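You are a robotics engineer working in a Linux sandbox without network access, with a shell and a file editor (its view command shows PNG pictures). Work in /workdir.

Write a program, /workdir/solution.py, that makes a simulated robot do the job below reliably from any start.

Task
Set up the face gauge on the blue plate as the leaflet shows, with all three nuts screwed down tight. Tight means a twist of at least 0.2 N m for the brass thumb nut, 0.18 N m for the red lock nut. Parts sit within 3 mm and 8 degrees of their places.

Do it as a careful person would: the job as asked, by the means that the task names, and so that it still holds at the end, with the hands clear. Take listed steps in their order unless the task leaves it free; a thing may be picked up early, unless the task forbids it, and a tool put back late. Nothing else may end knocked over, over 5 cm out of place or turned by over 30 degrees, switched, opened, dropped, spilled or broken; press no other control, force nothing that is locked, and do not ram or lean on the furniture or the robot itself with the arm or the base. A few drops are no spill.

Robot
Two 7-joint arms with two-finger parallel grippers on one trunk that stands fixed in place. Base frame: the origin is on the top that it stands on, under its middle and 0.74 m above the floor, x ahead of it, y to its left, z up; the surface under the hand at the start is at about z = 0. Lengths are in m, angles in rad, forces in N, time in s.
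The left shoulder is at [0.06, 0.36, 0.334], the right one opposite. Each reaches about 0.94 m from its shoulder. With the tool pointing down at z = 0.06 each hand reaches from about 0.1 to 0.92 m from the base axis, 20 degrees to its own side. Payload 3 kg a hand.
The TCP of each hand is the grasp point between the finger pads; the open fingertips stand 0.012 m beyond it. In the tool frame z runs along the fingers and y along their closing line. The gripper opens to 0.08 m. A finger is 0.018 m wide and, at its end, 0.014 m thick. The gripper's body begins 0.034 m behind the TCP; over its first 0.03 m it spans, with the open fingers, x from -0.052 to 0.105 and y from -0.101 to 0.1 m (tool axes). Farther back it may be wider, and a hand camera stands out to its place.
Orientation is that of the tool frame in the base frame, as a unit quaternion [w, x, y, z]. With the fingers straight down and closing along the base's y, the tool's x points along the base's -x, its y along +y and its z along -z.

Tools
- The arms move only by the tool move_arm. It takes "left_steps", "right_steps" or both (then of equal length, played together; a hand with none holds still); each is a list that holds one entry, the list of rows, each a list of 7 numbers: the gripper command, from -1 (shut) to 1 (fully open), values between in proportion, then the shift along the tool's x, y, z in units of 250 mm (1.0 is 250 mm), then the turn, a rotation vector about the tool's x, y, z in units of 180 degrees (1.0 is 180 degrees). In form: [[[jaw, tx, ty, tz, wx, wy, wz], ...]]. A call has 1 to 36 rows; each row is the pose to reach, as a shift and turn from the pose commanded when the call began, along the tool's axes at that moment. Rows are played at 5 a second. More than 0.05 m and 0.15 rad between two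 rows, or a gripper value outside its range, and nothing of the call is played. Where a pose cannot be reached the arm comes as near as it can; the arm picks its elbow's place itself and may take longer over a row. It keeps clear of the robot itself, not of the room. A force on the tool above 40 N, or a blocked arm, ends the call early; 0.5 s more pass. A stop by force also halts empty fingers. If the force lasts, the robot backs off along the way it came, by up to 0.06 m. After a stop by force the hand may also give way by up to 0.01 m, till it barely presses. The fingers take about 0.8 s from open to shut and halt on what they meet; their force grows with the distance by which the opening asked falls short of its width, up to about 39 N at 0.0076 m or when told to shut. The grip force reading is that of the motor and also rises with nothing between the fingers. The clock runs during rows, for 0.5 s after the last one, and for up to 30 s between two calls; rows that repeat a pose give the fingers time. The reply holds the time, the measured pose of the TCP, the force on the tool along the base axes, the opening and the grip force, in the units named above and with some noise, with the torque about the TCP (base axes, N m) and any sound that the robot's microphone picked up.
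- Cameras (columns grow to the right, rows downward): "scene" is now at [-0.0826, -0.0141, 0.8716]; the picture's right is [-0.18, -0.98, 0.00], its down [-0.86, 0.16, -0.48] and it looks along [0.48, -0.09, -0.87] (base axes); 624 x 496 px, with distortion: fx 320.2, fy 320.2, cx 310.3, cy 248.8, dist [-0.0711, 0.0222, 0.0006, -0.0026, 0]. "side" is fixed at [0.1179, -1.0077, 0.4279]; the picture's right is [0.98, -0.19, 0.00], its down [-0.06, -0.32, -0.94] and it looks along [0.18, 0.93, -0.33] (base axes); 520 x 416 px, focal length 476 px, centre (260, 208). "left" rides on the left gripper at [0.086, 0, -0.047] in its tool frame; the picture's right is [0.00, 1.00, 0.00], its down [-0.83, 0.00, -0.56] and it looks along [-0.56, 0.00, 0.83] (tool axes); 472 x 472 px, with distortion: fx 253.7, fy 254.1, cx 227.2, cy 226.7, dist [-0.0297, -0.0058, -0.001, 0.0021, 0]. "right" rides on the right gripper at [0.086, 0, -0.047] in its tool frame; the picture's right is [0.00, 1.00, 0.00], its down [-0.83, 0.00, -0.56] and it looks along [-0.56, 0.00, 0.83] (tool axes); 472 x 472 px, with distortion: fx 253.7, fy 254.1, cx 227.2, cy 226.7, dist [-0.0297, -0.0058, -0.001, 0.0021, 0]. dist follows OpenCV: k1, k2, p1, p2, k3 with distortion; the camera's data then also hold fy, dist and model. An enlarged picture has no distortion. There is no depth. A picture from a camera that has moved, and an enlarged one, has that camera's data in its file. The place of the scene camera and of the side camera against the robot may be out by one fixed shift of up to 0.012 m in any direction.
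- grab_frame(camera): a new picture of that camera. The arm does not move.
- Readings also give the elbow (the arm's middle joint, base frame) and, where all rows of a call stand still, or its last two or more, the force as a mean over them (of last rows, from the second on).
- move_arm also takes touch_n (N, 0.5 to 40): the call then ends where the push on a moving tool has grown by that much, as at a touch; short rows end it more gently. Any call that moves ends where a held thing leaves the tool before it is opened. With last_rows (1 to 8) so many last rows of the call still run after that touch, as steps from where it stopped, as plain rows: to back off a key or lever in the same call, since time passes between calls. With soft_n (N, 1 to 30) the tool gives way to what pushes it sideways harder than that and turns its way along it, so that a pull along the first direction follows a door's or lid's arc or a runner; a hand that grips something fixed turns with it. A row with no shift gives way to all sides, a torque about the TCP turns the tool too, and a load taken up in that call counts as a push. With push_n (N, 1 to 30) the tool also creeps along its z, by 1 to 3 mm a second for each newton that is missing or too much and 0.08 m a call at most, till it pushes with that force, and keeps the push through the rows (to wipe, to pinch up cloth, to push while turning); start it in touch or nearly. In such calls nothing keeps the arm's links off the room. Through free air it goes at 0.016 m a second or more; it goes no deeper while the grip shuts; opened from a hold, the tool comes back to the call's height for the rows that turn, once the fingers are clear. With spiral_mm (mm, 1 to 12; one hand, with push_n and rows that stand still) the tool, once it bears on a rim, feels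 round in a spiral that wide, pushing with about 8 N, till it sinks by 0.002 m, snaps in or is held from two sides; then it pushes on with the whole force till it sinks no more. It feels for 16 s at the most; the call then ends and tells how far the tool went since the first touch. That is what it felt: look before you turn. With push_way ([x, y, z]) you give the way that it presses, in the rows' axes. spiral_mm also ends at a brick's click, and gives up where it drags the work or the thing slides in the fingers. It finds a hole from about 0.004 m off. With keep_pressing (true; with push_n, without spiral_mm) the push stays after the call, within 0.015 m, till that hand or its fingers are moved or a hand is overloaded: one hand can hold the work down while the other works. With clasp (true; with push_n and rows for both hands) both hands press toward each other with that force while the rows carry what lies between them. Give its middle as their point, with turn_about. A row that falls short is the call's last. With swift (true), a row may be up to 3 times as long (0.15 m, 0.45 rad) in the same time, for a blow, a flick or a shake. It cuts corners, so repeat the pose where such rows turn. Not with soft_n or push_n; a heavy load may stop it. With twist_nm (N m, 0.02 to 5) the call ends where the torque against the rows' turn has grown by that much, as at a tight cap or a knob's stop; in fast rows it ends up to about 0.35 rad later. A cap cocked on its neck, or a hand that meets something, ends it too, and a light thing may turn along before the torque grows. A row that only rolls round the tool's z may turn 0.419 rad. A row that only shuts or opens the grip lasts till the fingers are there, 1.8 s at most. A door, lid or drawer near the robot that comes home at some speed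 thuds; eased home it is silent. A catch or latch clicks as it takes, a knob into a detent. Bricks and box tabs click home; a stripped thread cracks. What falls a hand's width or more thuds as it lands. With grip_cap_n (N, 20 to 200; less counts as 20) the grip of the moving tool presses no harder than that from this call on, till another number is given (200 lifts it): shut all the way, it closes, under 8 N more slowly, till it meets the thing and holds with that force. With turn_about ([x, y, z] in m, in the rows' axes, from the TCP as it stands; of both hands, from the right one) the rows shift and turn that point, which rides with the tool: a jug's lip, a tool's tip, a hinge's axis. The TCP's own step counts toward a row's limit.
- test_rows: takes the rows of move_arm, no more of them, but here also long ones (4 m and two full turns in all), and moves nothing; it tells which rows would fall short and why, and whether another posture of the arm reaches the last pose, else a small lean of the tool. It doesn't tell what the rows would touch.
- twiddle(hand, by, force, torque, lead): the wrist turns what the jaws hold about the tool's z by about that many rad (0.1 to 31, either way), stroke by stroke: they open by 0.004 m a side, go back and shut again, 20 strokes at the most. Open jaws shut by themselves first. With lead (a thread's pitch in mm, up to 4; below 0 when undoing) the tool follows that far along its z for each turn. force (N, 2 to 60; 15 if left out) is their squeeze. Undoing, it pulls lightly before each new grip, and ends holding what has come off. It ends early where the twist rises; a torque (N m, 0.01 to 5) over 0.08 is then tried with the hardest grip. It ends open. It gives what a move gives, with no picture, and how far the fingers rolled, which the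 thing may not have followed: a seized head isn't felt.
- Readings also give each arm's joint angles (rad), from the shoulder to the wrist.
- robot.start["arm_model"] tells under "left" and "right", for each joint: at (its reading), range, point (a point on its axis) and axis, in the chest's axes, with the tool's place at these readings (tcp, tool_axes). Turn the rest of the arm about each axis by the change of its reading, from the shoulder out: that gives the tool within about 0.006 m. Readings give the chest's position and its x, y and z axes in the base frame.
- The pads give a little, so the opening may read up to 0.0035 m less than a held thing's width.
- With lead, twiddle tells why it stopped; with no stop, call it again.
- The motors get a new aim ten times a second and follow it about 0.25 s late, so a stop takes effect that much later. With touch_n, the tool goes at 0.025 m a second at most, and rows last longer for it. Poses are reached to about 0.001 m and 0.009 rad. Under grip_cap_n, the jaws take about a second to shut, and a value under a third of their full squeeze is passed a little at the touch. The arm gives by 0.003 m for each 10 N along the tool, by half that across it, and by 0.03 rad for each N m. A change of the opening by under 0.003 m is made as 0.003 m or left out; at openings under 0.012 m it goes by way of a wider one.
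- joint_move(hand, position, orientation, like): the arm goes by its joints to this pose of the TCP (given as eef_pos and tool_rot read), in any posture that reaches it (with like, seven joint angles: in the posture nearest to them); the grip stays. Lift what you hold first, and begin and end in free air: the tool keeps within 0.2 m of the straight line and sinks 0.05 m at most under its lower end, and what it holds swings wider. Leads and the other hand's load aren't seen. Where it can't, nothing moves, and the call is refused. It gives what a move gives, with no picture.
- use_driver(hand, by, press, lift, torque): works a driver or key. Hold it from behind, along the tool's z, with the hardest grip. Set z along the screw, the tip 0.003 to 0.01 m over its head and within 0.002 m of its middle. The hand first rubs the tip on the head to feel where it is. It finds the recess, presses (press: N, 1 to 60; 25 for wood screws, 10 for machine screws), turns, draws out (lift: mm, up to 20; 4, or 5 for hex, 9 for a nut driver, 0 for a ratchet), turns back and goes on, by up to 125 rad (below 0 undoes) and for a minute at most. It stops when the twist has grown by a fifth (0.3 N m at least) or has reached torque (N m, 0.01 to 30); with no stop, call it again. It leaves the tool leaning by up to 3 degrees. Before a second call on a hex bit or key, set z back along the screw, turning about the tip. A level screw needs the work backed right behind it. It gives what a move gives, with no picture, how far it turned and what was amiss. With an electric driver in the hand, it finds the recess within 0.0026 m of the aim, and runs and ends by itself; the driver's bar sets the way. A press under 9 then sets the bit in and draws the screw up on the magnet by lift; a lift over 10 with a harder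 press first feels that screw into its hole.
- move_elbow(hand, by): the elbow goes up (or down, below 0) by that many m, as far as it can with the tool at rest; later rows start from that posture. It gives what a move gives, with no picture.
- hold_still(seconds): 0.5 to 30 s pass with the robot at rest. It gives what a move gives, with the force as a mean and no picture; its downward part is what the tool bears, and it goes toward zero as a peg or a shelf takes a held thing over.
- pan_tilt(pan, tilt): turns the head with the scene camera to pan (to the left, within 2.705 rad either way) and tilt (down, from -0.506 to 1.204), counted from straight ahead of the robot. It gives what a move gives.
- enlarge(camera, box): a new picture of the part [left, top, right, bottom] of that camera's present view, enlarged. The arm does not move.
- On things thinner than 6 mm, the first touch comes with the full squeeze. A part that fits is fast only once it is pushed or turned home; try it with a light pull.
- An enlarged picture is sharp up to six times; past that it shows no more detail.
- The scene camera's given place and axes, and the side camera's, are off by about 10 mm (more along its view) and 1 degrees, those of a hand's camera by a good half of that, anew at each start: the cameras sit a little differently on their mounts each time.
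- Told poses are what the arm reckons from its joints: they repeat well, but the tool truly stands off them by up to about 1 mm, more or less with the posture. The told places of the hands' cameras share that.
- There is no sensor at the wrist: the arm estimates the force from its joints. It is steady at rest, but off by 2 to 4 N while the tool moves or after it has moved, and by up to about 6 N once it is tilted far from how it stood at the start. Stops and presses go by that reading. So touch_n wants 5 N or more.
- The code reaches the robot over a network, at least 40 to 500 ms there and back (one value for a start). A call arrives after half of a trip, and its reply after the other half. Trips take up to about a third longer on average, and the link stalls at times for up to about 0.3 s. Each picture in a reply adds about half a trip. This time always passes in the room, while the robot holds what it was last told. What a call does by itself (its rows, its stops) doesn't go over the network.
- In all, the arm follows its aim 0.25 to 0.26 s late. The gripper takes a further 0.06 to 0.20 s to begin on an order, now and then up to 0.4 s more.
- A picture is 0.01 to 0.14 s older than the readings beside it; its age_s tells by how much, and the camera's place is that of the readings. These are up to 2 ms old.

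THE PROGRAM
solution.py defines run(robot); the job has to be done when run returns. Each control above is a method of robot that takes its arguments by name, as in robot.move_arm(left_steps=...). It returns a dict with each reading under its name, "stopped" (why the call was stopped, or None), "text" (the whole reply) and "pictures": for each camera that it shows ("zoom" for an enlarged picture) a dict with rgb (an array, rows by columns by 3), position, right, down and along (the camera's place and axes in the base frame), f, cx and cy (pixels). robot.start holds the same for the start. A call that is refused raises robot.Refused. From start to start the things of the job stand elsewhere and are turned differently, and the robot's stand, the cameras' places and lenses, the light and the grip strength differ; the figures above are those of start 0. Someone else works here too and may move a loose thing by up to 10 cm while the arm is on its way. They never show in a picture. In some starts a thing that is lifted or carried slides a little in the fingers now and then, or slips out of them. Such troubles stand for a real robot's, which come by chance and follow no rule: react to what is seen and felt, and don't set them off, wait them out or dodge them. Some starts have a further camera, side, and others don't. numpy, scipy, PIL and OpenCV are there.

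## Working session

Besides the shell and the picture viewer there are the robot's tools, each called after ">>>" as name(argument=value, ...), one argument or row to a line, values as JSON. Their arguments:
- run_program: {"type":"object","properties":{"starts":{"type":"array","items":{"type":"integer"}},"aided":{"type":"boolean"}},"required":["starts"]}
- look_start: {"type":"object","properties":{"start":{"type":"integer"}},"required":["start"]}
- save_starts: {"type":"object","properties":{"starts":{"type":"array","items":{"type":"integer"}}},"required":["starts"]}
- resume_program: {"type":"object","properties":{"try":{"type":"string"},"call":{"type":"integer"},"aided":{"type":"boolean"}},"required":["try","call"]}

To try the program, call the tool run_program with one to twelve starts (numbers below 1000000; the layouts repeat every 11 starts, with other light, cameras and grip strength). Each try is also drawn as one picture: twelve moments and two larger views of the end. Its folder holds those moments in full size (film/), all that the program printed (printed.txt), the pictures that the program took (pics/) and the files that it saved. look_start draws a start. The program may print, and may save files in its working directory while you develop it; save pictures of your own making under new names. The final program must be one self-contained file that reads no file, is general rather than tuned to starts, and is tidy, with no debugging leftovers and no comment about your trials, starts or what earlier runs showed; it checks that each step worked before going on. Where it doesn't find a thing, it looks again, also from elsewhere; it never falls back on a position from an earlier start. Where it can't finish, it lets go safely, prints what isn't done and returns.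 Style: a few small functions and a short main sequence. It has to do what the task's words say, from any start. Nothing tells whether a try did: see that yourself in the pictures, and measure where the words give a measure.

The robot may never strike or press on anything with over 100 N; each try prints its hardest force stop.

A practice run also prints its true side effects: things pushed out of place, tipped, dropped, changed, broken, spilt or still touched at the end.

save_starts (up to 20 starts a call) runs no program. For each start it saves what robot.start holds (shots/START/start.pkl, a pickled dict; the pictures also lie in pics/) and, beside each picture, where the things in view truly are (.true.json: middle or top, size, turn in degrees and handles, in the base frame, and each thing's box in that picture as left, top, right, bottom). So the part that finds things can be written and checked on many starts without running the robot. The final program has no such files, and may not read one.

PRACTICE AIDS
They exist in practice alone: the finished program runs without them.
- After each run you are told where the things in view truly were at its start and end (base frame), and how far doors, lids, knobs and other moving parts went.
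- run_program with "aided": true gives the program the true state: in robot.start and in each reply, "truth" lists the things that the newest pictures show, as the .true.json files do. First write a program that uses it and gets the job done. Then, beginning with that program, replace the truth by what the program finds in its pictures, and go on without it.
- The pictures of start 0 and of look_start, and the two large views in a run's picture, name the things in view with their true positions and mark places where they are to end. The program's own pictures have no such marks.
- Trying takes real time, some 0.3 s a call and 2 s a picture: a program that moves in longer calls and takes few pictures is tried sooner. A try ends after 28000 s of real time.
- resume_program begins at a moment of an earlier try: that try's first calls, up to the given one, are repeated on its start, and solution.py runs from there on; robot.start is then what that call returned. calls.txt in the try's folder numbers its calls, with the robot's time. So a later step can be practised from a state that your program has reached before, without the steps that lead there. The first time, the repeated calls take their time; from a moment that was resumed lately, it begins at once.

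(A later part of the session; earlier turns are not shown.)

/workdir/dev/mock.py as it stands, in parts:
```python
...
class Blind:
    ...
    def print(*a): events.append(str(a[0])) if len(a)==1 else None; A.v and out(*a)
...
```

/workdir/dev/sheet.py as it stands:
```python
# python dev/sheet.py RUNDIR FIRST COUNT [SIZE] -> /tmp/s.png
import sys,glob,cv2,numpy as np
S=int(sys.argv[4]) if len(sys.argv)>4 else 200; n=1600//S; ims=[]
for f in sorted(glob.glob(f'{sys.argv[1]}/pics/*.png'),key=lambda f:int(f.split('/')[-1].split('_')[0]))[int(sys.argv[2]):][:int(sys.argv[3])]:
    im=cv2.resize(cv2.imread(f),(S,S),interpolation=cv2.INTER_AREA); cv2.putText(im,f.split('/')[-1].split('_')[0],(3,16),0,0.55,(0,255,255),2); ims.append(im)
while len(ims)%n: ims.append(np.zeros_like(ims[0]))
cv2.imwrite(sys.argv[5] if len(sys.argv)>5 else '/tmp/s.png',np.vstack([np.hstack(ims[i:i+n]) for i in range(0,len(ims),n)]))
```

```bash
cd /workdir && cp dev/bak/solution_run034.py solution.py; cut -c1-260 runs/036_start5012/log.txt; grep -n "hold dial\|inspect .* dial" runs/035_start5012/log.txt | cut -c1-250
```

```text
[1530| 10] direct 7.8912
[1530| 10] hold dial [0.345, 0.1571, 0.0151] right tcp [-57.4, 10.2, 45.4] z [-0.0, -0.71, -0.71] x [-0.0, -0.7, 0.7] w 16 c 2.6 2.6642 0.008
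[1541| 10]   reply 578 right None [0.4065, 0.1983, 0.0961] [-0.5, 1.0, 0.9] [-0.02, 0.05, 0.16] 0.0278 []
[1541| 10]   reply 579 right None [0.4065, 0.1982, 0.096] [-0.5, 0.9, 1.0] [-0.02, 0.04, 0.17] 0.0238 []
[1542| 10]   reply 580 right None [0.4065, 0.1982, 0.0961] [-0.6, 0.9, 1.0] [-0.03, 0.04, 0.17] 0.0238 []
[1547| 14] inspect 1 dial [0.64, 0.71, 0.64, 0.72, 0.64, 0.71, 0.65, 0.72, 0.6, 0.72, 0.27, 0.62, 0.11, 0.19, 0.74, 0.71] [1.2, 1.1, 1.4] [-0.0, 0.98, 0.21]
[1554| 14]   reply 583 right None [0.3941, 0.1782, 0.0569] [0.9, 1.5, 1.8] [0.05, 0.14, 0.18] 0.0238 []
[1556| 14]   reply 584 right None [0.3864, 0.1655, 0.0327] [0.0, 1.5, 1.6] [0.1, 0.14, 0.28] 0.0238 []
[1556| 14] in None [0.0, 0.23, -0.36, 0.13, -0.14, -0.05]
[1558| 14]   reply 585 right None [0.3864, 0.1656, 0.0328] [0.4, 1.8, 1.5] [0.09, 0.17, 0.26] 0.0158 []
[1558| 14] closed right 15.8 of 15.75 34.6 [0.4, 1.8, 1.5]
[1560| 14]   reply 586 right None [0.3862, 0.1649, 0.0524] [0.6, 0.1, -2.6] [0.05, 0.09, 0.03] 0.0158 []
[1563| 14]   reply 587 right None [0.3863, 0.1655, 0.1131] [0.9, 2.2, -4.1] [-0.29, 0.19, -0.02] 0.0158 []
[1564| 14]     truth [('dial gauge', None, 58.0), ('dial stand', None, -90.0)]
[1564| 14] deliver 2.9313 tcp [-57.2, 9.9, 45.7] z [0.0, -0.71, -0.71] x [-0.0, -0.7, 0.7] w 16 c 0.0
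[1576| 14]   reply 588 right None [0.2648, 0.05, 0.2231] [0.6, 1.1, -1.0] [0.19, 0.45, 0.12] 0.0158 []
[1577| 14]     truth [('dial gauge', None, -90.0), ('dial stand', None, -90.0)]
[1581| 14]   reply 589 right None [0.265, 0.0501, 0.1711] [0.3, 0.4, -0.2] [0.19, 0.2, 0.21] 0.0158 []
[1582| 14]     truth [('dial gauge', None, -90.0), ('dial stand', None, -90.0)]
[1584| 14]   reply 590 right None [0.265, 0.0501, 0.171] [0.3, 0.3, 0.0] [0.21, 0.21, 0.21] 0.0158 []
[1585| 14]     truth [('dial gauge', None, -90.0), ('dial stand', None, -90.0)]
[1586| 14] plate 2 0.7964 [-0.1, 0.06, -0.14, -0.01, -0.02, -0.01]
[1587| 14]   reply 592 right None [0.265, 0.0501, 0.171] [0.3, 0.3, -0.1] [0.22, 0.19, 0.22] 0.0158 []
[1589| 14]     truth [('dial gauge', None, -90.0), ('dial stand', None, -90.0)]
[1590| 14] column 3 0.5942 [-0.0, 0.0, -0.0, 0.46, 0.03, 0.01] tip 0.0 [0.05, -0.65, -0.0]
[1591| 14]   reply 594 right None [0.265, 0.0501, 0.171] [0.3, 0.3, 0.1] [0.23, 0.17, 0.2] 0.0158 []
[1592| 15] in hand 4 dial 0.7691 1 [-0.38, 0.07, 1.76, -0.26, 0.52, 0.06]
[1594| 15]   reply 596 right None [0.2651, 0.0495, 0.1578] [1.0, -0.2, -1.0] [0.27, 0.25, 0.09] 0.0158 []
[1595| 15]   reply 597 right None [0.2652, 0.0493, 0.1573] [1.1, -0.2, -1.1] [0.24, 0.25, 0.11] 0.0158 []
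[1597| 15]   reply 598 right None [0.264, 0.0495, 0.1578] [1.3, 0.4, -1.6] [0.27, 0.23, 0.01] 0.0158 []
[1599| 15]   reply 599 right None [0.2651, 0.0492, 0.1575] [1.4, 0.6, -1.7] [0.13, 0.22, 0.01] 0.0158 []
[1600| 15]   reply 600 right None [0.2651, 0.0501, 0.1571] [1.2, 0.8, -1.6] [0.11, 0.17, 0.02] 0.0158 []
[1606| 15]   reply 601 right None [0.2643, 0.0499, 0.1274] [-0.3, 0.6, 4.2] [0.24, 0.26, 0.23] 0.0158 []
[1606| 15] lowered False [-0.38, 0.27, 0.29] [-0.3, 0.6, 4.2]
[1607| 15]   reply 602 right None [0.2641, 0.0496, 0.1264] [1.2, 1.0, 2.1] [0.27, 0.29, 0.17] 0.0238 []
[1608| 15]   reply 603 right None [0.2647, 0.064, 0.1411] [-0.5, -0.6, -0.5] [0.18, 0.01, 0.01] 0.0238 []
[1609| 15]   reply 604 right None [0.2639, 0.1057, 0.1839] [0.7, -0.7, 0.2] [0.3, 0.17, -0.01] 0.0238 []
[1610| 15]   reply 605 right None [0.2641, 0.1055, 0.1838] [0.6, -0.8, 0.0] [0.29, 0.17, 0.02] 0.0238 []
[1611| 15] plate 5 0.7882 [0.04, 0.09, 0.05, -0.02, -0.03, -0.04]
[1612| 15]   reply 607 right None [0.2641, 0.1056, 0.1839] [0.8, -0.9, 0.2] [0.31, 0.18, -0.02] 0.0238 []
[1613| 15] column 6 0.4934 [-0.05, -0.02, -0.01, -0.08, 0.01, -0.49] tip 0.5313 [-0.29, 0.32, -0.01]
[1614| 15]   reply 609 right None [0.264, 0.1056, 0.1838] [0.6, -0.7, 0.2] [0.26, 0.18, 0.01] 0.0238 []
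[1615| 15] seated 7 0.779 [-0.47, 0.02, 1.26, 0.13, -0.09, 0.65] t 1309.4
242:[2154|199] hold dial [0.345, 0.1571, 0.0151] right tcp [-57.4, 10.2, 45.4] z [-0.0, -0.71, -0.71] x [-0.0, -0.7, 0.7] w 16 c 2.6 2.657 0.008
243:[2175|202] inspect 84 dial [0.68, 0.69, 0.68, 0.69, 0.68, 0.69, 0.67, 0.69, 0.56, 0.31, 0.29, 0.17, 0.3, 0.69, 0.69, 0.72, 0.68] [0.8, 0.7, 0.7] [-0.0, 0.98, 0.2]
262:[2302|208] hold dial [0.4, -0.33, 0.0151] right tcp [-57.4, 4.2, 39.4] z [-0.0, -0.71, -0.71] x [-0.0, -0.7, 0.7] w 16 c 2.2 2.0051 0.008
263:[2309|210] inspect 95 dial [0.7, 0.84, 0.84, 0.79, 0.83] [8.7, -1.9, 0.1] [-0.0, 0.98, 0.22]
```

```bash
cd /workdir && python dev/sheet.py runs/034_start5012 99 32 200; cat dev/tools.py | head -60; cat dev/t42.py
```

```text
OFFLINE=True
import pickle, glob, json, sys, time
def load_src(*names):
    code=''.join(open(f).read() for f in sorted(glob.glob('/workdir/src/*.py')) if not names or any(n in f for n in names))
    exec(compile(code,'src','exec'),globals())
def overlay(view,items,zoom=2,covers=()):
    im=cv2.resize(view.rgb,None,fx=zoom,fy=zoom,interpolation=cv2.INTER_CUBIC)
    for k,(shape,T) in enumerate(items):
        _,px,_=view.edges(shape,T,covers)
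        for u,v in (px+0.5)*zoom-0.5: cv2.circle(im,(int(round(u)),int(round(v))),1 if zoom>=2 else 0,[(255,0,0),(0,255,0),(255,0,255),(255,255,0),(0,255,255)][k%5],-1)
    return im
def sheet(ims,path,cols=3):
    h=max(i.shape[0] for i in ims); w=max(i.shape[1] for i in ims)
    ims=[cv2.copyMakeBorder(i,0,h-i.shape[0],0,w-i.shape[1],0) for i in ims]
    while len(ims)%cols: ims.append(np.zeros_like(ims[0]))
    cv2.imwrite(path,np.vstack([np.hstack(ims[i:i+cols]) for i in range(0,len(ims),cols)])[:,:,::-1])
def measure(make,p0,views,Ts,free,reaches=(4,3,2,2,1.5),shared=False,slack=None,eps=0.05,covers=()):
    """Fit model parameters (dict) together with one pose per view (or one shared pose)."""
    p=dict(p0); Ts=list(Ts); nT=1 if shared else len(views)
    for reach in reaches:
        sh=make(p); ds=[]
        for k in free:
            q=dict(p); q[k]+=eps; ds.append(make(q))
        n=len(free)+6*nT; H=np.zeros((n,n)); g=np.zeros(n); res=[]
        H[range(len(free)),range(len(free))]+=1.0
        for j in range(nT): H[len(free)+6*j+np.arange(6),len(free)+6*j+np.arange(6)]+=1/np.square(FREE if slack is None else slack)
        for i,v in enumerate(views):
            j=0 if shared else i; T=Ts[j]
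            P,N,o,w=v.match(sh,T,reach,covers)
            if not len(P): continue
            J=v.sensitivity(P,N,T[:3,3]); A=np.zeros((len(P),n)); A[:,len(free)+6*j:len(free)+6*j+6]=J
            L=apply(inverse(T),P); idx=cKDTree(sh.points).query(L)[1]; tg=sh.tangents[idx]
            for k,d in enumerate(ds):
                ii=cKDTree(np.c_[d.points,0.01*np.abs(d.tangents)]).query(np.c_[L,0.01*np.abs(tg)])[1]
                dv=d.points[ii]-L; t2=d.tangents[ii]; dv-=t2*(dv*t2).sum(1,keepdims=True)
                A[:,k]=np.clip((J[:,:3]*(dv@T[:3,:3].T)).sum(1)/eps,-20,20)
            w=w/(1+(o/(0.5*reach))**2); H+=A.T@(A*w[:,None]); g+=A.T@(o*w); res.append(np.sqrt((w*o*o).sum()/w.sum()))
        x=np.linalg.solve(H,g)
        for k,name in enumerate(free): p[name]=float(p[name]+x[k])
        for j in range(nT): Ts[j]=nudge(Ts[j],x[len(free)+6*j:len(free)+6*j+6])
    print({k:round(p[k],2) for k in free},'rms',np.round(res,2))
    return p,Ts
def load_view(path):
    d=pickle.load(open(path,'rb')); v=View.__new__(View)
    v.camera=d['camera']; v.rgb=cv2.imdecode(d['png'],1); v.f=d['f']; v.centre=d['centre']; v.told=d['told']; v.pose=d['pose']; v.tool=d['tool']
    v.size=np.array(v.rgb.shape[1::-1]); v.covers=[]; v.balls=[]; v.number=int(path[-7:-4]); v.width=d.get('width')
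    return v
def load_views(run):
    d=glob.glob(f'/workdir/runs/{run:03d}_*')[0]
    return {v.number:v for v in map(load_view,sorted(glob.glob(d+'/view_*.pkl')))}
def load_views(run,start=None):
    d=glob.glob(f'/workdir/runs/{run:03d}_start{"*" if start is None else start}')[0]
    return {v.number:v for v in map(load_view,sorted(glob.glob(d+'/view_*.pkl')))}
# inspect regression: python dev/t42.py RUN START...
exec(open('/workdir/dev/tools.py').read()); load_src(); import re
OFFLINE=False; import os
class R: pass
r=R(); r.start=pickle.load(open('shots/0/start.pkl','rb')); rng=np.random.default_rng(1)
def from_state(s):
    b=Bench(r); del b.fixtures[UNSEEN_PARTS],b.fixtures[UNSEEN_LEAFLET]; b.plate=s['plate']; b.fixtures[PLATE]=b.fixtures[LABEL]=[b.plate]; b.fixtures[LEAFLET]=s['leaflet']
    for a in b.arms: a.joints=PARKED
    for k,T,seated in s['things']: b.things.append(Thing(KINDS[k],T)); b.things[-1].seated=seated
    return b
class Eye:
    def __init__(s,v): s.v=v; s.reply={'t':0}
    def look(s,*a,**k): return s.v
def hand_view(d,n):
    v=load_view(f'{d}/view_{n:03d}.pkl'); v.covers=[(fingers(round(v.width or 0.03,4)),v.tool)]; return v
if __name__=='__main__':
 for st in sys.argv[2:]:
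  d=glob.glob(f'runs/{int(sys.argv[1]):03d}_start{st}')[0]; s=None; mid=None; out=[]; seen=set()
  for line in open(d+'/log.txt'):
    if m:=re.search(r'STATE .* (\d+)$',line): s=pickle.load(open(f'{d}/state_{m[1]}.pkl','rb')); mid=None
    if m:=re.search(r'\] hold ([a-z ]+) (\[.*?\])',line): mid=np.array(eval(m[2]))
    if (m:=re.search(r'\] inspect (\d+) ([a-z ]+) \[',line)) and s:
        v=hand_view(d,int(m[1])); kind=KINDS[m[2]]; c=v.on_level(v.size/2,0.01) if mid is None else mid
        key=(kind.name,*(c/0.01).round()); 
        if key in seen or c[2]>0.05 or (os.environ.get("VIEW") and m[1]!=os.environ["VIEW"]): continue
        seen.add(key); res=[]
        for trial in range(int(os.environ.get("TRIALS",3))):
            b=from_state(s); th=min(b.loose(kind),key=lambda t:np.linalg.norm(t.middle()-c),default=None)
            if th is None: th=Thing(kind,kind.lying(Z,0)); b.things.append(th)
            if trial: th.pose=kind.lying(kind.rests[rng.integers(len(kind.rests))],rng.uniform(0,6.3))
            if trial or np.linalg.norm(th.middle()-c)>0.005: th.pose=shift(*((c-th.middle())[:2]+bool(trial)*rng.uniform(-0.008,0.008,2)))@th.pose
            LOG=[]; log=lambda *a:LOG.append(a); t0=time.process_time()
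            try: inspect(b,Eye(v),th)
            except Lost: pass
            sc=max(LOG[-1][3]); res.append((sc,th.middle(),th.pose[:3,2],th.pose[:3,0]*(kind.order==1)))
        bad=any(np.linalg.norm(x[1]-res[0][1])>0.001 or (x[2]@res[0][2] if kind.name not in('ring','sleeve') else abs(x[2]@res[0][2]))<0.98 or np.linalg.norm(x[3]-res[0][3])>0.1 for x in res)
        out.append(f'{m[1]}{kind.name[:2]}{int(100*res[0][0])}'+('' if res[0][2][2]>0.99 else f'({res[0][2][2]:.1f})'))
        if bad: print("  DIFF",st,m[1],kind.name,[(x[0],(x[1]*1000).round().tolist(),x[2].round(1).tolist()) for i,x in enumerate(res) if i==0 or np.linalg.norm(x[1]-res[0][1])>0.001 or abs(x[2]@res[0][2])<0.98])
  print(st,' '.join(out),f'{time.process_time()-t0:.1f}s')
```

View /tmp/s.png

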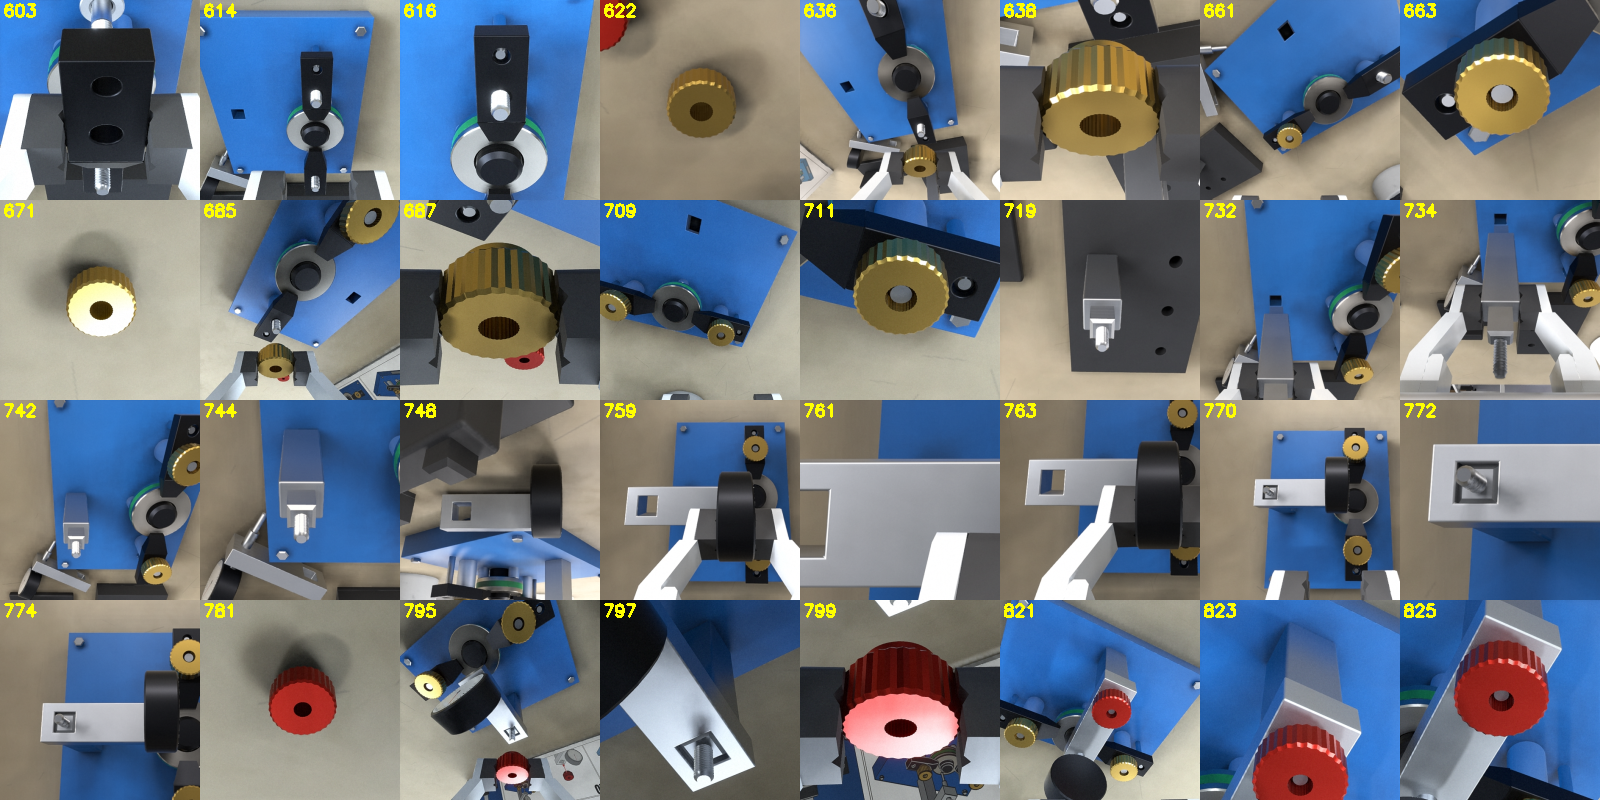

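```bash
cd /workdir && python - <<'EOF'
import re
rows=[l.split() for l in open('runs/034_start5012/calls.txt')]
prev=0;out=[]
for r in rows:
    t=float(r[1]); out.append(f"{r[0]}{r[3][0] if r[3]!='joint_move' else 'J'}{t-prev:.1f}"); prev=t
print(' '.join(out[280:470]))
print(rows[-1], [r for r in rows if len(r)>4][:5])
EOF
ls runs/034_start5012/pics | sed -n '130,175p' | tr '\n' ' '; grep -v "# DEBUG" src/50_world.py
```

```text
281e0.1 282t1.0 283m2.9 284m1.0 285m1.0 286m1.0 287m0.9 288m2.4 289m1.4 290m1.2 291m1.2 292h1.1 293e0.1 294J8.2 295J1.9 296h1.1 297e0.1 298m1.3 299J3.5 300J2.0 301h1.1 302e0.0 303t0.2 304m2.8 305m1.0 306m1.0 307m0.9 308m1.0 309m2.6 310m1.2 311m1.2 312m1.2 313m1.2 314J3.5 315J5.9 316m2.9 317h1.1 318e0.1 319h1.2 320e0.1 321m1.0 322m1.0 323m1.0 324m1.0 325m1.0 326m2.1 327m1.2 328m1.2 329m1.3 330h1.1 331e0.1 332h1.2 333e0.1 334J9.7 335J2.2 336J4.2 337J1.7 338m1.2 339h1.1 340e0.1 341t1.8 342m3.2 343m1.0 344m1.0 345m2.6 346m1.2 347m1.2 348m1.2 349J3.0 350m3.0 351h1.1 352e0.0 353h1.2 354e0.1 355m1.1 356m3.1 357m1.6 358m1.2 359m1.2 360h1.1 361e0.1 362h1.2 363e0.1 364J26.0 365J2.0 366J4.2 367J2.8 368J2.1 369m2.1 370h1.1 371e0.1 372t1.3 373m2.9 374m1.0 375m0.9 376m1.0 377m1.0 378m2.6 379m1.7 380m1.3 381m1.4 382J4.5 383J1.8 384J2.8 385J1.8 386J2.7 387m5.1 388J4.7 389J2.7 390J1.8 391J2.0 392J2.5 393J1.8 394J5.3 395m2.9 396h1.1 397e0.0 398h1.2 399e0.1 400m1.1 401m1.0 402m2.8 403m1.2 404m1.1 405m1.2 406h1.1 407e0.1 408h1.2 409e0.1 410J9.0 411J3.6 412J3.0 413J3.1 414m1.2 415h1.0 416e0.1 417t0.8 418m2.9 419m1.0 420m1.0 421m1.0 422m1.0 423m2.4 424m1.3 425m1.2 426m1.2 427J2.2 428m2.9 429h1.1 430e0.0 431h1.3 432e0.0 433m1.1 434m1.0 435m1.0 436m4.7 437m1.2 438m1.2 439m1.2 440h1.1 441e0.1 442h1.2 443e0.0 444J6.8 445m1.7 446h1.1 447e0.1 448t1.6 449m2.8 450m0.9 451m1.0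 452m1.0 453m1.0 454m2.4 455m1.2 456m1.2 457m1.4 458J2.2 459m2.9 460h1.1 461e0.0 462h1.2 463e0.1 464m1.1 465m1.0 466m0.9 467m4.8 468m1.2 469m1.2 470m1.2
['751', '1968.7', 's', 'joint_move'] []
322_zoom.png 334_zoom.json 334_zoom.png 338_zoom.json 338_zoom.png 344_zoom.json 344_zoom.png 360_zoom.json 360_zoom.png 362_zoom.json 362_zoom.png 374_zoom.json 374_zoom.png 376_zoom.json 376_zoom.png 383_zoom.json 383_zoom.png 395_zoom.json 395_zoom.png 398_zoom.json 398_zoom.png 405_zoom.json 405_zoom.png 407_zoom.json 407_zoom.png 416_zoom.json 416_zoom.png 461_zoom.json 461_zoom.png 463_zoom.json 463_zoom.png 471_zoom.json 471_zoom.png 473_zoom.json 473_zoom.png 480_zoom.json 480_zoom.png 495_zoom.json 495_zoom.png 497_zoom.json 497_zoom.png 506_zoom.json 506_zoom.png 508_zoom.json 508_zoom.png 512_zoom.json 

# ---------------------------------------------------------------- keeping clear

class Obstacles:
    """The table, clouds of points on all that stands on it and on what the robot guards, and the balls of the other arm."""

    def __init__(self, solids, other=None):
        self.points, self.other = np.vstack([apply(T, shape.cloud) for shape, T in solids]), other
        guarded = np.vstack([apply(T, GUARDED[shape].cloud) for shape, T in solids if shape in GUARDED])
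        self.clouds = [(cKDTree(self.points), 0.0), (cKDTree(guarded), GUARD)]

    def box_gaps(self, T, boxes, hand=True):
        """How near each of some boxes in the frame T comes to the table, to a thing and, for a hand, to the guard."""
        gaps = T[2, 3] + np.minimum(boxes[:, 0] * T[2, :3], boxes[:, 1] * T[2, :3]).sum(1)
        gaps[:2] += hand * 1.5 * MM
        middle, half = (boxes.max((0, 1)) + boxes.min((0, 1))) / 2, np.ptp(boxes, axis=(0, 1)) / 2
        for tree, guard in self.clouds[:1 + hand]:
            near = tree.query_ball_point(apply(T, middle), np.linalg.norm(half) + guard + 0.015, return_sorted=False)
            near = apply(inverse(T), tree.data[near])
            gaps = np.minimum(gaps, box_distance(near[(np.abs(near - middle) < half + guard + 0.03).all(1)], boxes) - guard)
        return gaps

    def hand_gaps(self, arm, T):
        """The gaps round each part of an arm's hand at T, and round its load."""
        gaps = self.box_gaps(T, hand_boxes(max(arm.width, arm.jaws)))
        return np.r_[gaps, self.box_gaps(T @ arm.load.in_hand, arm.load.shape.boxes, hand=False)] if arm.load else gaps

    def arm_gaps(self, arm, joints, hands=True):
        """How near the arm comes to things, to the guard, to itself and to the other arm, for rows of postures."""
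        balls, outer = arm.balls(joints), (ALL_LINKS >= 2) & (ALL_LINKS < 7)
        gaps = [(np.minimum(tree.query(balls[:, outer], distance_upper_bound=0.16)[0] - guard, balls[:, outer, 2]) - ALL_RADII[outer]).min(1)
                for tree, guard in self.clouds]
        gaps.append(np.minimum(ball_gaps(balls, ALL_LINKS >= 5, balls, ALL_LINKS < 2),
                               ball_gaps(balls, ALL_LINKS == 4, balls, ALL_LINKS < 2) + GUARD / 2))
        if self.other is not None:
            gaps.append(ball_gaps(balls, ALL_LINKS < 7 + hands, self.other[None], ALL_LINKS == 7))
            gaps.append(ball_gaps(balls, ALL_LINKS <= 7, self.other[None], ALL_LINKS < 7))
        return np.transpose(gaps)

    def path_clear(self, arm, start, end):
        """Whether arm, hand and load keep clear on the straight way between two postures."""
        span = np.abs(end - start).max()
        shares = np.linspace(0, 1, int(span / 0.06) + 3)[:, None]
        joints = start + shares * (end - start)
        tools = arm.frames(joints)[:, -1]
        if bow(tools) > 0.18 or tools[:, 2, 3].min() < tools[[0, -1], 2, 3].min() - 0.04:
            return False

        def needed(at_start, margin):
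            """Close to its two ends the way may be narrow, and at first as narrow as it is."""
            leaving = np.minimum(at_start - MM, 2 * MM) + 0.08 * span * shares
            return np.minimum(leaving, np.minimum(margin, 2 * MM + 0.08 * span * (1 - shares)))

        gaps = self.arm_gaps(arm, joints)
        if (gaps < needed(gaps[0], 0.015)).any():
            return False
        least = needed(self.hand_gaps(arm, tools[0]), 0.025)
        return all((self.hand_gaps(arm, tools[i]) > least[i]).all() for i in np.argsort(np.abs(shares[:, 0] - 0.5)))

    def posture(self, arm, *poses, hands=True, near=None):
        """Cost and first posture of the easiest clear way through tool poses that follow each other closely."""
        options = arm.postures(poses[-1])
        if not len(options):
            return None
        gaps = self.arm_gaps(arm, options, hands).min(1)
        costs = arm.strain(options) + 400 * np.square(np.maximum(0.06 - gaps, 0))
        if near is not None:
            costs += 0.1 * np.square(options - near).sum(1)
        for i in [i for i in np.argsort(costs) if gaps[i] > 0.005][:32:4]:
            joints = options[i]
            for T in poses[-2::-1]:
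                joints = arm.follow(joints, T)
                if joints is None or self.arm_gaps(arm, joints, hands).min() < 0.005:
                    break
            else:
                return costs[i], joints
        return None


def ball_gaps(balls, chosen, others, others_chosen):
    """For rows of balls, the least gap beyond the guard's between those chosen from two sets."""
    spans = np.linalg.norm(balls[:, chosen, None] - others[:, None, others_chosen], axis=-1)
    return (spans - ALL_RADII[chosen, None] - ALL_RADII[others_chosen]).min((1, 2)) - GUARD


def bow(tools):
    """How far a run of tool poses strays from the straight line between its ends."""
    return np.linalg.norm(tools[:, :3, 3] - np.linspace(tools[0, :3, 3], tools[-1, :3, 3], len(tools)), axis=1).max()


def waypoints(arm, obstacles, goal):
    """Postures that may help on the way to a goal: above its two ends and between them, and out in the open."""
    between = [arm.joints + share * (goal - arm.joints) for share in (0, 0.35, 0.65, 1)]
    wishes = [(shift(z=lift) @ arm.frames(joints)[0, -1], joints) for joints in between for lift in (0.05, 0.12, 0.22)]
    wishes += [(shift(x, arm.side * y, 0.36) @ turn(-arm.side * yaw * Z) @ DOWN, None)
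               for x, y, yaw in itertools.product((0.3, 0.42), (0.1, 0.4), (0, 100 * DEG))]
    return [found[1] for found in (obstacles.posture(arm, T, near=near) for T, near in wishes) if found]


def detours(arm, obstacles, goal):
    """Clear postures scattered round the two ends of a way and its middle."""
    centres = arm.joints + np.repeat((0, 0, 0.5, 1), 50)[:, None] * (goal - arm.joints)
    joints = RANDOM.permutation(centres + RANDOM.normal(size=centres.shape) * RANDOM.uniform(0.05, 0.5, (len(centres), 1)))
    joints = joints[(arm.slack(joints).min(1) > 0.1) & (obstacles.arm_gaps(arm, joints).min(1) > 0.015)]
    clear = (posture for posture in joints if obstacles.hand_gaps(arm, arm.frames(posture)[0, -1]).min() > 0.02)
    return list(itertools.islice(clear, 24))


def shortest_chain(arm, obstacles, nodes, refused):
    """The shortest clear chain of postures from the first of the nodes to the last, or None."""
    steps = np.array(nodes) - np.array(nodes)[:, None]
    lengths, passed = np.linalg.norm(steps, axis=-1) + 0.5, set()
    for posture in refused:
        lengths[0, unit(steps[0]) @ unit(posture - nodes[0]) > 0.9] = np.inf
    for _ in range(250):
        total, before = dijkstra(lengths, indices=0, return_predecessors=True)
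        if not np.isfinite(total[-1]):
            break
        chain = [len(nodes) - 1]
        while chain[0]:
            chain.insert(0, before[chain[0]])
        for leg in zip(chain, chain[1:]):
            if leg not in passed and not obstacles.path_clear(arm, nodes[leg[0]], nodes[leg[1]]):
                lengths[leg] = np.inf
                break
            passed.add(leg)
        else:
            return [nodes[i] for i in chain[1:]]
    return None


def route(arm, obstacles, goal, refused):
    """A clear chain of postures to the goal that does not set out toward one that the robot has refused; or None."""
    if min(obstacles.arm_gaps(arm, goal).min(), obstacles.hand_gaps(arm, arm.frames(goal)[0, -1]).min()) < 2 * MM:
        return None
    chain = shortest_chain(arm, obstacles, [arm.joints, goal], refused)
    helps = [] if chain else waypoints(arm, obstacles, goal)
    for attempt in range(3):
        if not chain:
            more = detours(arm, obstacles, goal) if attempt else []
            chain = shortest_chain(arm, obstacles, [arm.joints, *helps, *more, goal], refused)
    return chain


def stages(arm, goal):
    """The postures by which to go to a goal; a load is carried in stages so short that each is nearly straight."""
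    count = math.ceil(math.sqrt(bow(arm.frames(np.linspace(arm.joints, goal, 13))[:, -1]) / 0.028)) if arm.load else 1
    return np.linspace(arm.joints, goal, max(count, 1) + 1)[1:]


def travel(arm, obstacles, goal):
    """Takes the arm through free air to a posture; tells whether it got there."""
    refused = []
    for _ in range(10):
        chain = route(arm, obstacles, goal, refused)
        if chain is None:
            return False
        for joints in chain:
            if not all(arm.jump(stage) for stage in stages(arm, joints)):
                refused.append(joints)
                break
            refused = []
        else:
            return True
    return False
```

```bash
cd /workdir && python - <<'EOF'
import re
rows=[l.split() for l in open('runs/034_start5012/calls.txt')]
prev=0;out=[]
for r in rows:
    t=float(r[1]); out.append(f"{r[0]}{r[3][0] if r[3]!='joint_move' else 'J'}{t-prev:.1f}"); prev=t
print(' '.join(out[30:150]))
print(' '.join(out[470:]))
EOF
grep -v "# DEBUG" src/60_bench.py
```

```text
31e0.1 32J3.1 33h1.1 34e0.1 35J31.0 36m1.5 37h1.1 38e0.1 39t1.5 40m3.8 41m2.5 42m1.4 43m1.2 44m1.2 45J3.3 46m1.0 47J3.6 48J1.8 49h1.1 50e0.1 51h1.2 52e0.1 53J4.1 54h1.0 55e0.1 56h1.2 57e0.1 58J3.0 59h1.2 60e0.1 61J6.1 62m1.4 63h1.1 64e0.1 65t1.3 66m2.8 67m1.0 68m1.1 69m0.9 70m1.0 71m2.4 72m1.4 73m1.2 74m1.2 75J2.1 76m2.9 77h1.1 78e0.1 79h1.2 80e0.1 81m1.1 82m0.9 83m1.0 84m1.0 85m1.0 86m1.6 87m6.8 88m1.3 89m1.1 90m1.4 91h1.1 92e0.1 93h1.2 94e0.1 95J10.0 96m1.0 97h1.1 98e0.0 99t1.4 100m2.9 101m1.0 102m1.0 103m1.0 104m1.0 105m2.4 106m1.2 107m1.2 108m1.4 109J3.8 110J3.0 111m2.8 112h1.1 113e0.1 114h1.2 115e0.1 116m1.1 117m0.9 118m1.0 119m1.0 120m1.0 121m2.1 122m1.2 123m1.2 124m1.2 125h1.1 126e0.0 127h1.2 128e0.1 129J20.7 130h1.1 131e0.0 132J27.8 133J2.3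 134J2.9 135J3.1 136h1.0 137e0.1 138m3.4 139t0.1 140m3.2 141m1.0 142m2.4 143m1.3 144m1.3 145m4.0 146m2.4 147J20.8 148h1.1 149e0.1 150J3.3
471h1.1 472e0.0 473h1.3 474e0.0 475J6.4 476J2.7 477J3.3 478J2.9 479m1.4 480h1.0 481e0.1 482t1.6 483m2.9 484m1.0 485m0.9 486m1.0 487m1.0 488m2.6 489m1.4 490m1.2 491m1.4 492J1.6 493J1.4 494m2.9 495h1.1 496e0.1 497h1.2 498e0.0 499m1.1 500m1.0 501m1.0 502m1.0 503m1.0 504m2.2 505m3.5 506m1.2 507m1.2 508m1.3 509h1.1 510e0.0 511h1.3 512e0.0 513J4.4 514J3.0 515J3.0 516m1.0 517h1.0 518e0.1 519t1.6 520m2.9 521m1.0 522m1.0 523m1.0 524m1.0 525m2.4 526m1.1 527m1.2 528m1.4 529J1.7 530J1.6 531m2.9 532h1.1 533e0.0 534h1.2 535e0.1 536m1.1 537m1.0 538m1.0 539m1.0 540m0.9 541m3.0 542m1.4 543m1.2 544m1.2 545h1.1 546e0.1 547h1.2 548e0.0 549J12.1 550J2.3 551J2.8 552m1.2 553h1.1 554e0.1 555t1.5 556m2.8 557m0.9 558m1.0 559m1.0 560m1.0 561m2.4 562m1.6 563m1.2 564m1.2 565J5.0 566m2.9 567h1.0 568e0.1 569h1.2 570e0.1 571m1.1 572m1.0 573m0.9 574m1.0 575m1.0 576m1.5 577t65.2 578m1.0 579t62.3 580m1.0 581t34.1 582t0.1 583m1.8 584m1.2 585m1.1 586m1.4 587m1.2 588m1.2 589h1.1 590e0.1 591h1.2 592e0.0 593J8.6 594J2.2 595J3.0 596J3.4 597J2.3 598m1.3 599h1.0 600e0.1 601t1.3 602m2.7 603m1.0 604m1.0 605m1.0 606m1.0 607m2.3 608m1.2 609m1.2 610m1.4 611J5.5 612m2.9 613h1.1 614e0.0 615h1.2 616e0.1 617m1.0 618m1.0 619m1.0 620m1.0 621m1.0 622m1.6 623t65.2 624m1.0 625t62.7 626m1.0 627t24.5 628t0.0 629m1.8 630m1.6 631m1.5 632m1.2 633m1.2 634m1.5 635h1.1 636e0.1 637h1.1 638e0.1 639J4.4 640J2.7 641J3.7 642J3.1 643J1.5 644m1.9 645h1.1 646e0.1 647t4.1 648m2.9 649m1.0 650m0.9 651m1.1 652m2.3 653m1.4 654m1.2 655m1.4 656J2.0 657m2.9 658h1.1 659e0.1 660h1.2 661e0.0 662m1.1 663m1.0 664m2.6 665m1.2 666m1.2 667m1.3 668h1.1 669e0.1 670h1.2 671e0.1 672J13.5 673m1.2 674h1.1 675e0.1 676t5.0 677m2.6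 678m2.6 679m1.2 680m1.2 681m1.4 682J5.2 683m2.8 684h1.1 685e0.1 686h1.2 687e0.1 688h1.2 689e0.1 690m1.1 691m3.1 692m1.2 693m1.2 694m1.2 695h1.1 696e0.1 697h1.2 698e0.1 699h1.2 700e0.1 701J10.5 702J3.1 703J2.9 704J1.0 705m1.2 706h1.0 707e0.1 708t1.5 709m2.7 710m1.0 711m1.0 712m1.1 713m1.0 714m2.4 715m1.2 716m1.2 717m1.4 718J4.4 719m2.9 720h1.1 721e0.0 722h1.2 723e0.1 724h1.2 725e0.1 726m1.1 727m1.0 728m1.0 729m0.9 730m1.0 731m1.8 732t64.6 733m1.0 734t62.6 735m1.0 736t24.8 737t0.1 738m1.8 739m1.4 740m1.2 741m1.2 742m1.2 743m1.2 744h1.0 745e0.1 746h1.2 747e0.1 748h1.2 749e0.1 750J3.2 751J2.6


# ---------------------------------------------------------------- the bench

class Thing:
    """One thing on the bench or in a hand."""

    def __init__(self, kind, T):
        self.kind, self.shape, self.pose = kind, kind.shape, T
        self.in_hand, self.seated, self.examined = None, False, False
        self.tries, self.shifts = 0, 0

    def middle(self):
        return apply(self.pose, self.shape.middle)

    def corners(self):
        return apply(self.pose, self.shape.corners)


# Until the bench has been seen, all the room that its things could take is kept clear.
UNSEEN_PARTS = Shape([block((150, 560), (-230, 560), (100, 110)), block((150, 560), (-560, -230), (100, 110))], step=0.05, spacing=0.02)
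UNSEEN_LEAFLET = Shape([np.vstack([block((490, 800), (-480, 480), (0,)), block((600, 800), (-480, 480), (262,))])], step=0.05, spacing=0.02)


class Bench:
    """What is known of the bench, and the two arms that work at it."""

    def __init__(self, robot):
        self.robot, self.arms = robot, [Arm(robot, name) for name in ("left", "right")]
        self.fixtures = {MAST: [np.eye(4)], FOOT: [arm.foot for arm in self.arms], UNSEEN_PARTS: [np.eye(4)], UNSEEN_LEAFLET: [np.eye(4)]}
        self.things, self.plate, self.head_mount = [], None, np.eye(4)
        # Places where nothing was on a closer look, holds that failed, and a place where things were not as expected.
        self.ghosts, self.barred, self.doubt = [], [], None
        # What may be standing in a seat unseen; the arms keep off it while they search.
        self.unsure = []

    def other(self, arm):
        return self.arms[arm is self.arms[0]]

    def holder(self):
        return next((arm for arm in self.arms if arm.load), None)

    def solids(self, *without):
        """Everything that stands on the table, as (shape, pose) pairs."""
        return ([(shape, T) for shape, places in self.fixtures.items() for T in places]
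                + [(thing.shape, thing.pose) for thing in self.things if thing.in_hand is None and thing not in without])

    def loose(self, kind=None):
        return [thing for thing in self.things if not thing.seated and thing.in_hand is None and kind in (None, thing.kind)]

    def missing(self, kind):
        return COUNTS.get(kind.name, 1) - sum(thing.kind is kind for thing in self.things)

    def obstacles(self, arm):
        other = self.other(arm)
        return Obstacles(self.solids() + ([] if self.holder() else self.unsure), other.balls(other.joints)[0])

    def room(self, arm, point, *without):
        """The obstacles for an arm that works at a point while the other keeps aside."""
        other = self.other(arm)
        return Obstacles(self.solids(*without), other.balls(other.aside(point))[0])

    def go(self, arm, joints):
        if not travel(arm, self.obstacles(arm), joints):
            raise Trouble(f"the {arm.name} arm found no way")

    def park(self, arm):
        if not arm.is_at(PARKED) and not arm.is_at(RAISED):
            self.go(arm, PARKED)

    def bring(self, arm, joints, point):
        """Takes one arm to a posture for work at a point, with the other out of its way; tells whether it got there."""
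        other = self.other(arm)
        self.park(other)
        if not other.is_at(other.aside(point)) and self.obstacles(arm).arm_gaps(arm, joints)[0, 3:].min() < 0.06:
            if not travel(other, self.obstacles(other), other.aside(point)):
                self.park(arm)
                self.go(other, other.aside(point))
        return travel(arm, self.obstacles(arm), joints)


def bench_picture(bench):
    """The whole bench as the head sees it past the parked arms, put together from six enlarged pictures."""
    robot, zoom = bench.robot, 4
    for arm in bench.arms:
        bench.park(arm)
    plain = robot.grab_frame(camera="scene")["pictures"]["scene"]
    view = View("scene", plain, bench.head_mount)
    corners = view.project(BENCH * [1, 1.04, 1] - 0.02 * X)
    low, high = np.maximum(corners.min(0), 0), np.minimum(corners.max(0), view.size)
    tile = np.ceil(1.12 * ((high - low) / [3, 2] / view.size).max() * view.size)
    size, centre = (zoom * (high - low)).astype(int), zoom * (view.centre - low)
    total = np.zeros((size[1], size[0], 4), np.float32)
    for share in itertools.product((0, 0.5, 1), (0, 1)):
        corner = np.floor(low + np.maximum(high - low - tile, 0) * share)
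        piece = robot.enlarge(camera="scene", box=[int(edge) for edge in np.r_[corner, corner + tile]])["pictures"]["zoom"]
        rgb, gain = np.asarray(piece["rgb"]), zoom * view.f / piece["f"]
        fade = np.outer(*(np.minimum(np.arange(count), np.arange(count)[::-1]) + 0.1 for count in rgb.shape[:2]))[..., None]
        warp = np.c_[gain * np.eye(2), centre - gain * np.array([piece["cx"], piece["cy"]])]
        total += cv2.warpAffine(np.dstack([rgb * fade, fade]).astype(np.float32), warp, size)
    rgb = (total[..., :3] / (total[..., 3:] + 1e-6)).round().astype(np.uint8)
    view = View("scene", {**plain, "rgb": rgb, "f": zoom * view.f, "cx": centre[0], "cy": centre[1]}, bench.head_mount)
    view.balls = [ball for arm in bench.arms for ball in zip(arm.balls(arm.joints)[0], ALL_RADII)]
    return view


def vantages(bench, arms, target, distance, yaws, tilts):
    """(cost, arm, posture) for the clear places from which a hand's camera looks at a point, the best first."""
    ring = target + np.vstack([circle(30, 0, sides=8), circle(70, 0, sides=12)])
    solids, found = bench.solids(), []
    for arm in arms:
        room = bench.room(arm, target)
        for yaw, tilt in itertools.product(yaws, tilts):
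            R = turn(-arm.side * yaw * Z) @ DOWN @ turn(tilt * Y)
            T = pose(target - apply(R @ LENS, distance * Z)) @ R
            posture = room.posture(arm, T, near=arm.joints) if room.box_gaps(T, hand_boxes(WIDE_OPEN)).min() > 0.015 else None
            if posture:
                found.append((posture[0] + 10 * (1 - unhidden(ring, (T @ LENS)[:3, 3], solids).mean()), arm, posture[1]))
    return sorted(found, key=lambda option: option[0])


def take_vantage(bench, arms, target, distance, yaws=np.arange(8) * math.pi / 4, tilts=(0, 0.45, -0.25)):
    """Takes one of these arms to a vantage; gives that arm, or None."""
    options = vantages(bench, arms, target, distance, yaws, tilts)[:3]
    return next((arm for _, arm, joints in options if bench.bring(arm, joints, target)), None)


def calibrate(bench, plate):
    """Finds the true mounts of the hands' cameras and the plate's pose, from three sides of the plate with each hand."""
    sightings = []
    for arm, (yaws, tilts) in itertools.product(bench.arms, (((0, 0.3, -0.3), [0]), ((0.2, 0.6, -0.2), [0.55]), ((2.8, 2.5, 2.2), [0, 0.2]))):
        if take_vantage(bench, [arm], apply(plate, PLATE.middle * [1, 1, 0]), 0.26, yaws, tilts):
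            view = arm.look(apply(plate, PLATE.corners), border=0.012 if sightings else 0.035)
            score, seen = sight_plate(view, plate) if sightings else (0, None)
            seen = seen if score > 0.45 else find_plate(view)
            if seen is not None:
                sightings.append((view, seen))
                plate = shift(*seen[:2, 3], PLATE_TOP) @ turn(heading(seen) * Z)
    if any(sum(view.camera == arm.name for view, _ in sightings) < 2 for arm in bench.arms):
        raise Trouble("the hands' cameras could not be set up on the plate")
    bench.plate, mounts = solve_mounts(sightings, plate)
    for arm in bench.arms:
        arm.mount = mounts[arm.name]


def collect(bench, finder, passes):
    """Adds the things that are missing and show in the finder's picture, the surest first."""
    for least, kinds in itertools.product(passes, LOOKALIKES):
        column = KINDS["column"]
        for rack in bench.loose(KINDS["rack"]) if column in kinds and bench.missing(column) else ():
            T = finder.fitted(COLUMN, rack.pose @ IN_RACK, RESTING)
            if support([finder.view], COLUMN, T, finder.known) > 0.4:
                bench.things.append(Thing(column, T))
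                finder.account_for(COLUMN, T)
        wanted = {kind: bench.missing(kind) for kind in kinds if bench.missing(kind)}
        bench.things += [Thing(kind, T) for kind, T in finder.find(wanted, least)]


def survey(bench, view, passes):
    """Forgets the loose things that a picture should show and does not, then looks in it for all that is missing."""
    eye, loose = view.pose[:3, 3], sorted(bench.loose(), key=lambda thing: -thing.shape.radius)
    shown = [thing for thing in loose if view.inside(view.project(thing.corners()), 10).all()
             and unhidden(thing.corners(), eye, bench.solids(thing) + view.covers).mean() > 0.6]
    finder = Finder(view, bench.solids(*shown), view.balls + [(ghost, 6 * MM) for ghost in bench.ghosts if view.camera == "scene"])
    for thing in shown:
        score, T = finder.best(thing.kind, thing.pose)
        if score > min(passes) - 0.05:
            thing.pose = T if gap(T, thing.pose)[0] > 2 * MM else thing.pose
            finder.account_for(thing.shape, T)
        else:
            bench.things.remove(thing)
    collect(bench, finder, passes)


def glance(bench, point):
    """Surveys the table round a point with a hand's camera."""
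    arm = take_vantage(bench, bench.arms, point * [1, 1, 0] + 0.02 * Z, 0.27)
    if arm:
        survey(bench, arm.look(point * [1, 1, 0] + 0.02 * Z, border=0.13), [0.52])


def search(bench, kinds, near):
    """Looks over the bench with the hands' cameras, from near a point outward, till nothing of these kinds is missing."""
    points = [np.array([x, y, 0]) for x in (0.12, 0.3, 0.48) for y in (-0.4, -0.2, 0, 0.2, 0.4) if x > 0.2 or abs(y) < 0.3]
    for point in sorted(points + [-0.15 * Y, 0.15 * Y], key=lambda point: np.linalg.norm(point - near)):
        if any(bench.missing(kind) for kind in kinds):
            glance(bench, point)


def get_bearings(bench):
    """Finds the plate, sets up the cameras on it, and finds everything else."""
    for arm in bench.arms:
        arm.move(shift(z=max(0, 0.42 - arm.tool[2, 3])) @ arm.tool, pace=0.04)
    bench.robot.pan_tilt(pan=0.0, tilt=1.15)
    for _ in range(3):
        view = bench_picture(bench)
        seen = find_plate(view)
        if seen is not None:
            break
    else:
        raise Trouble("the blue plate was not found")
    calibrate(bench, shift(*seen[:2, 3], PLATE_TOP) @ turn(heading(seen) * Z))
    view.pose = bench.plate @ inverse(seen) @ view.pose
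    bench.head_mount = inverse(view.told) @ view.pose
    bench.fixtures[PLATE] = bench.fixtures[LABEL] = [bench.plate]
    del bench.fixtures[UNSEEN_PARTS]
    leaflet = find_leaflet(view)
    if leaflet is not None:
        del bench.fixtures[UNSEEN_LEAFLET]
        bench.fixtures[LEAFLET] = [leaflet]
    survey(bench, view, (0.6, 0.38))
    search(bench, KINDS.values(), 0.1 * X)
```

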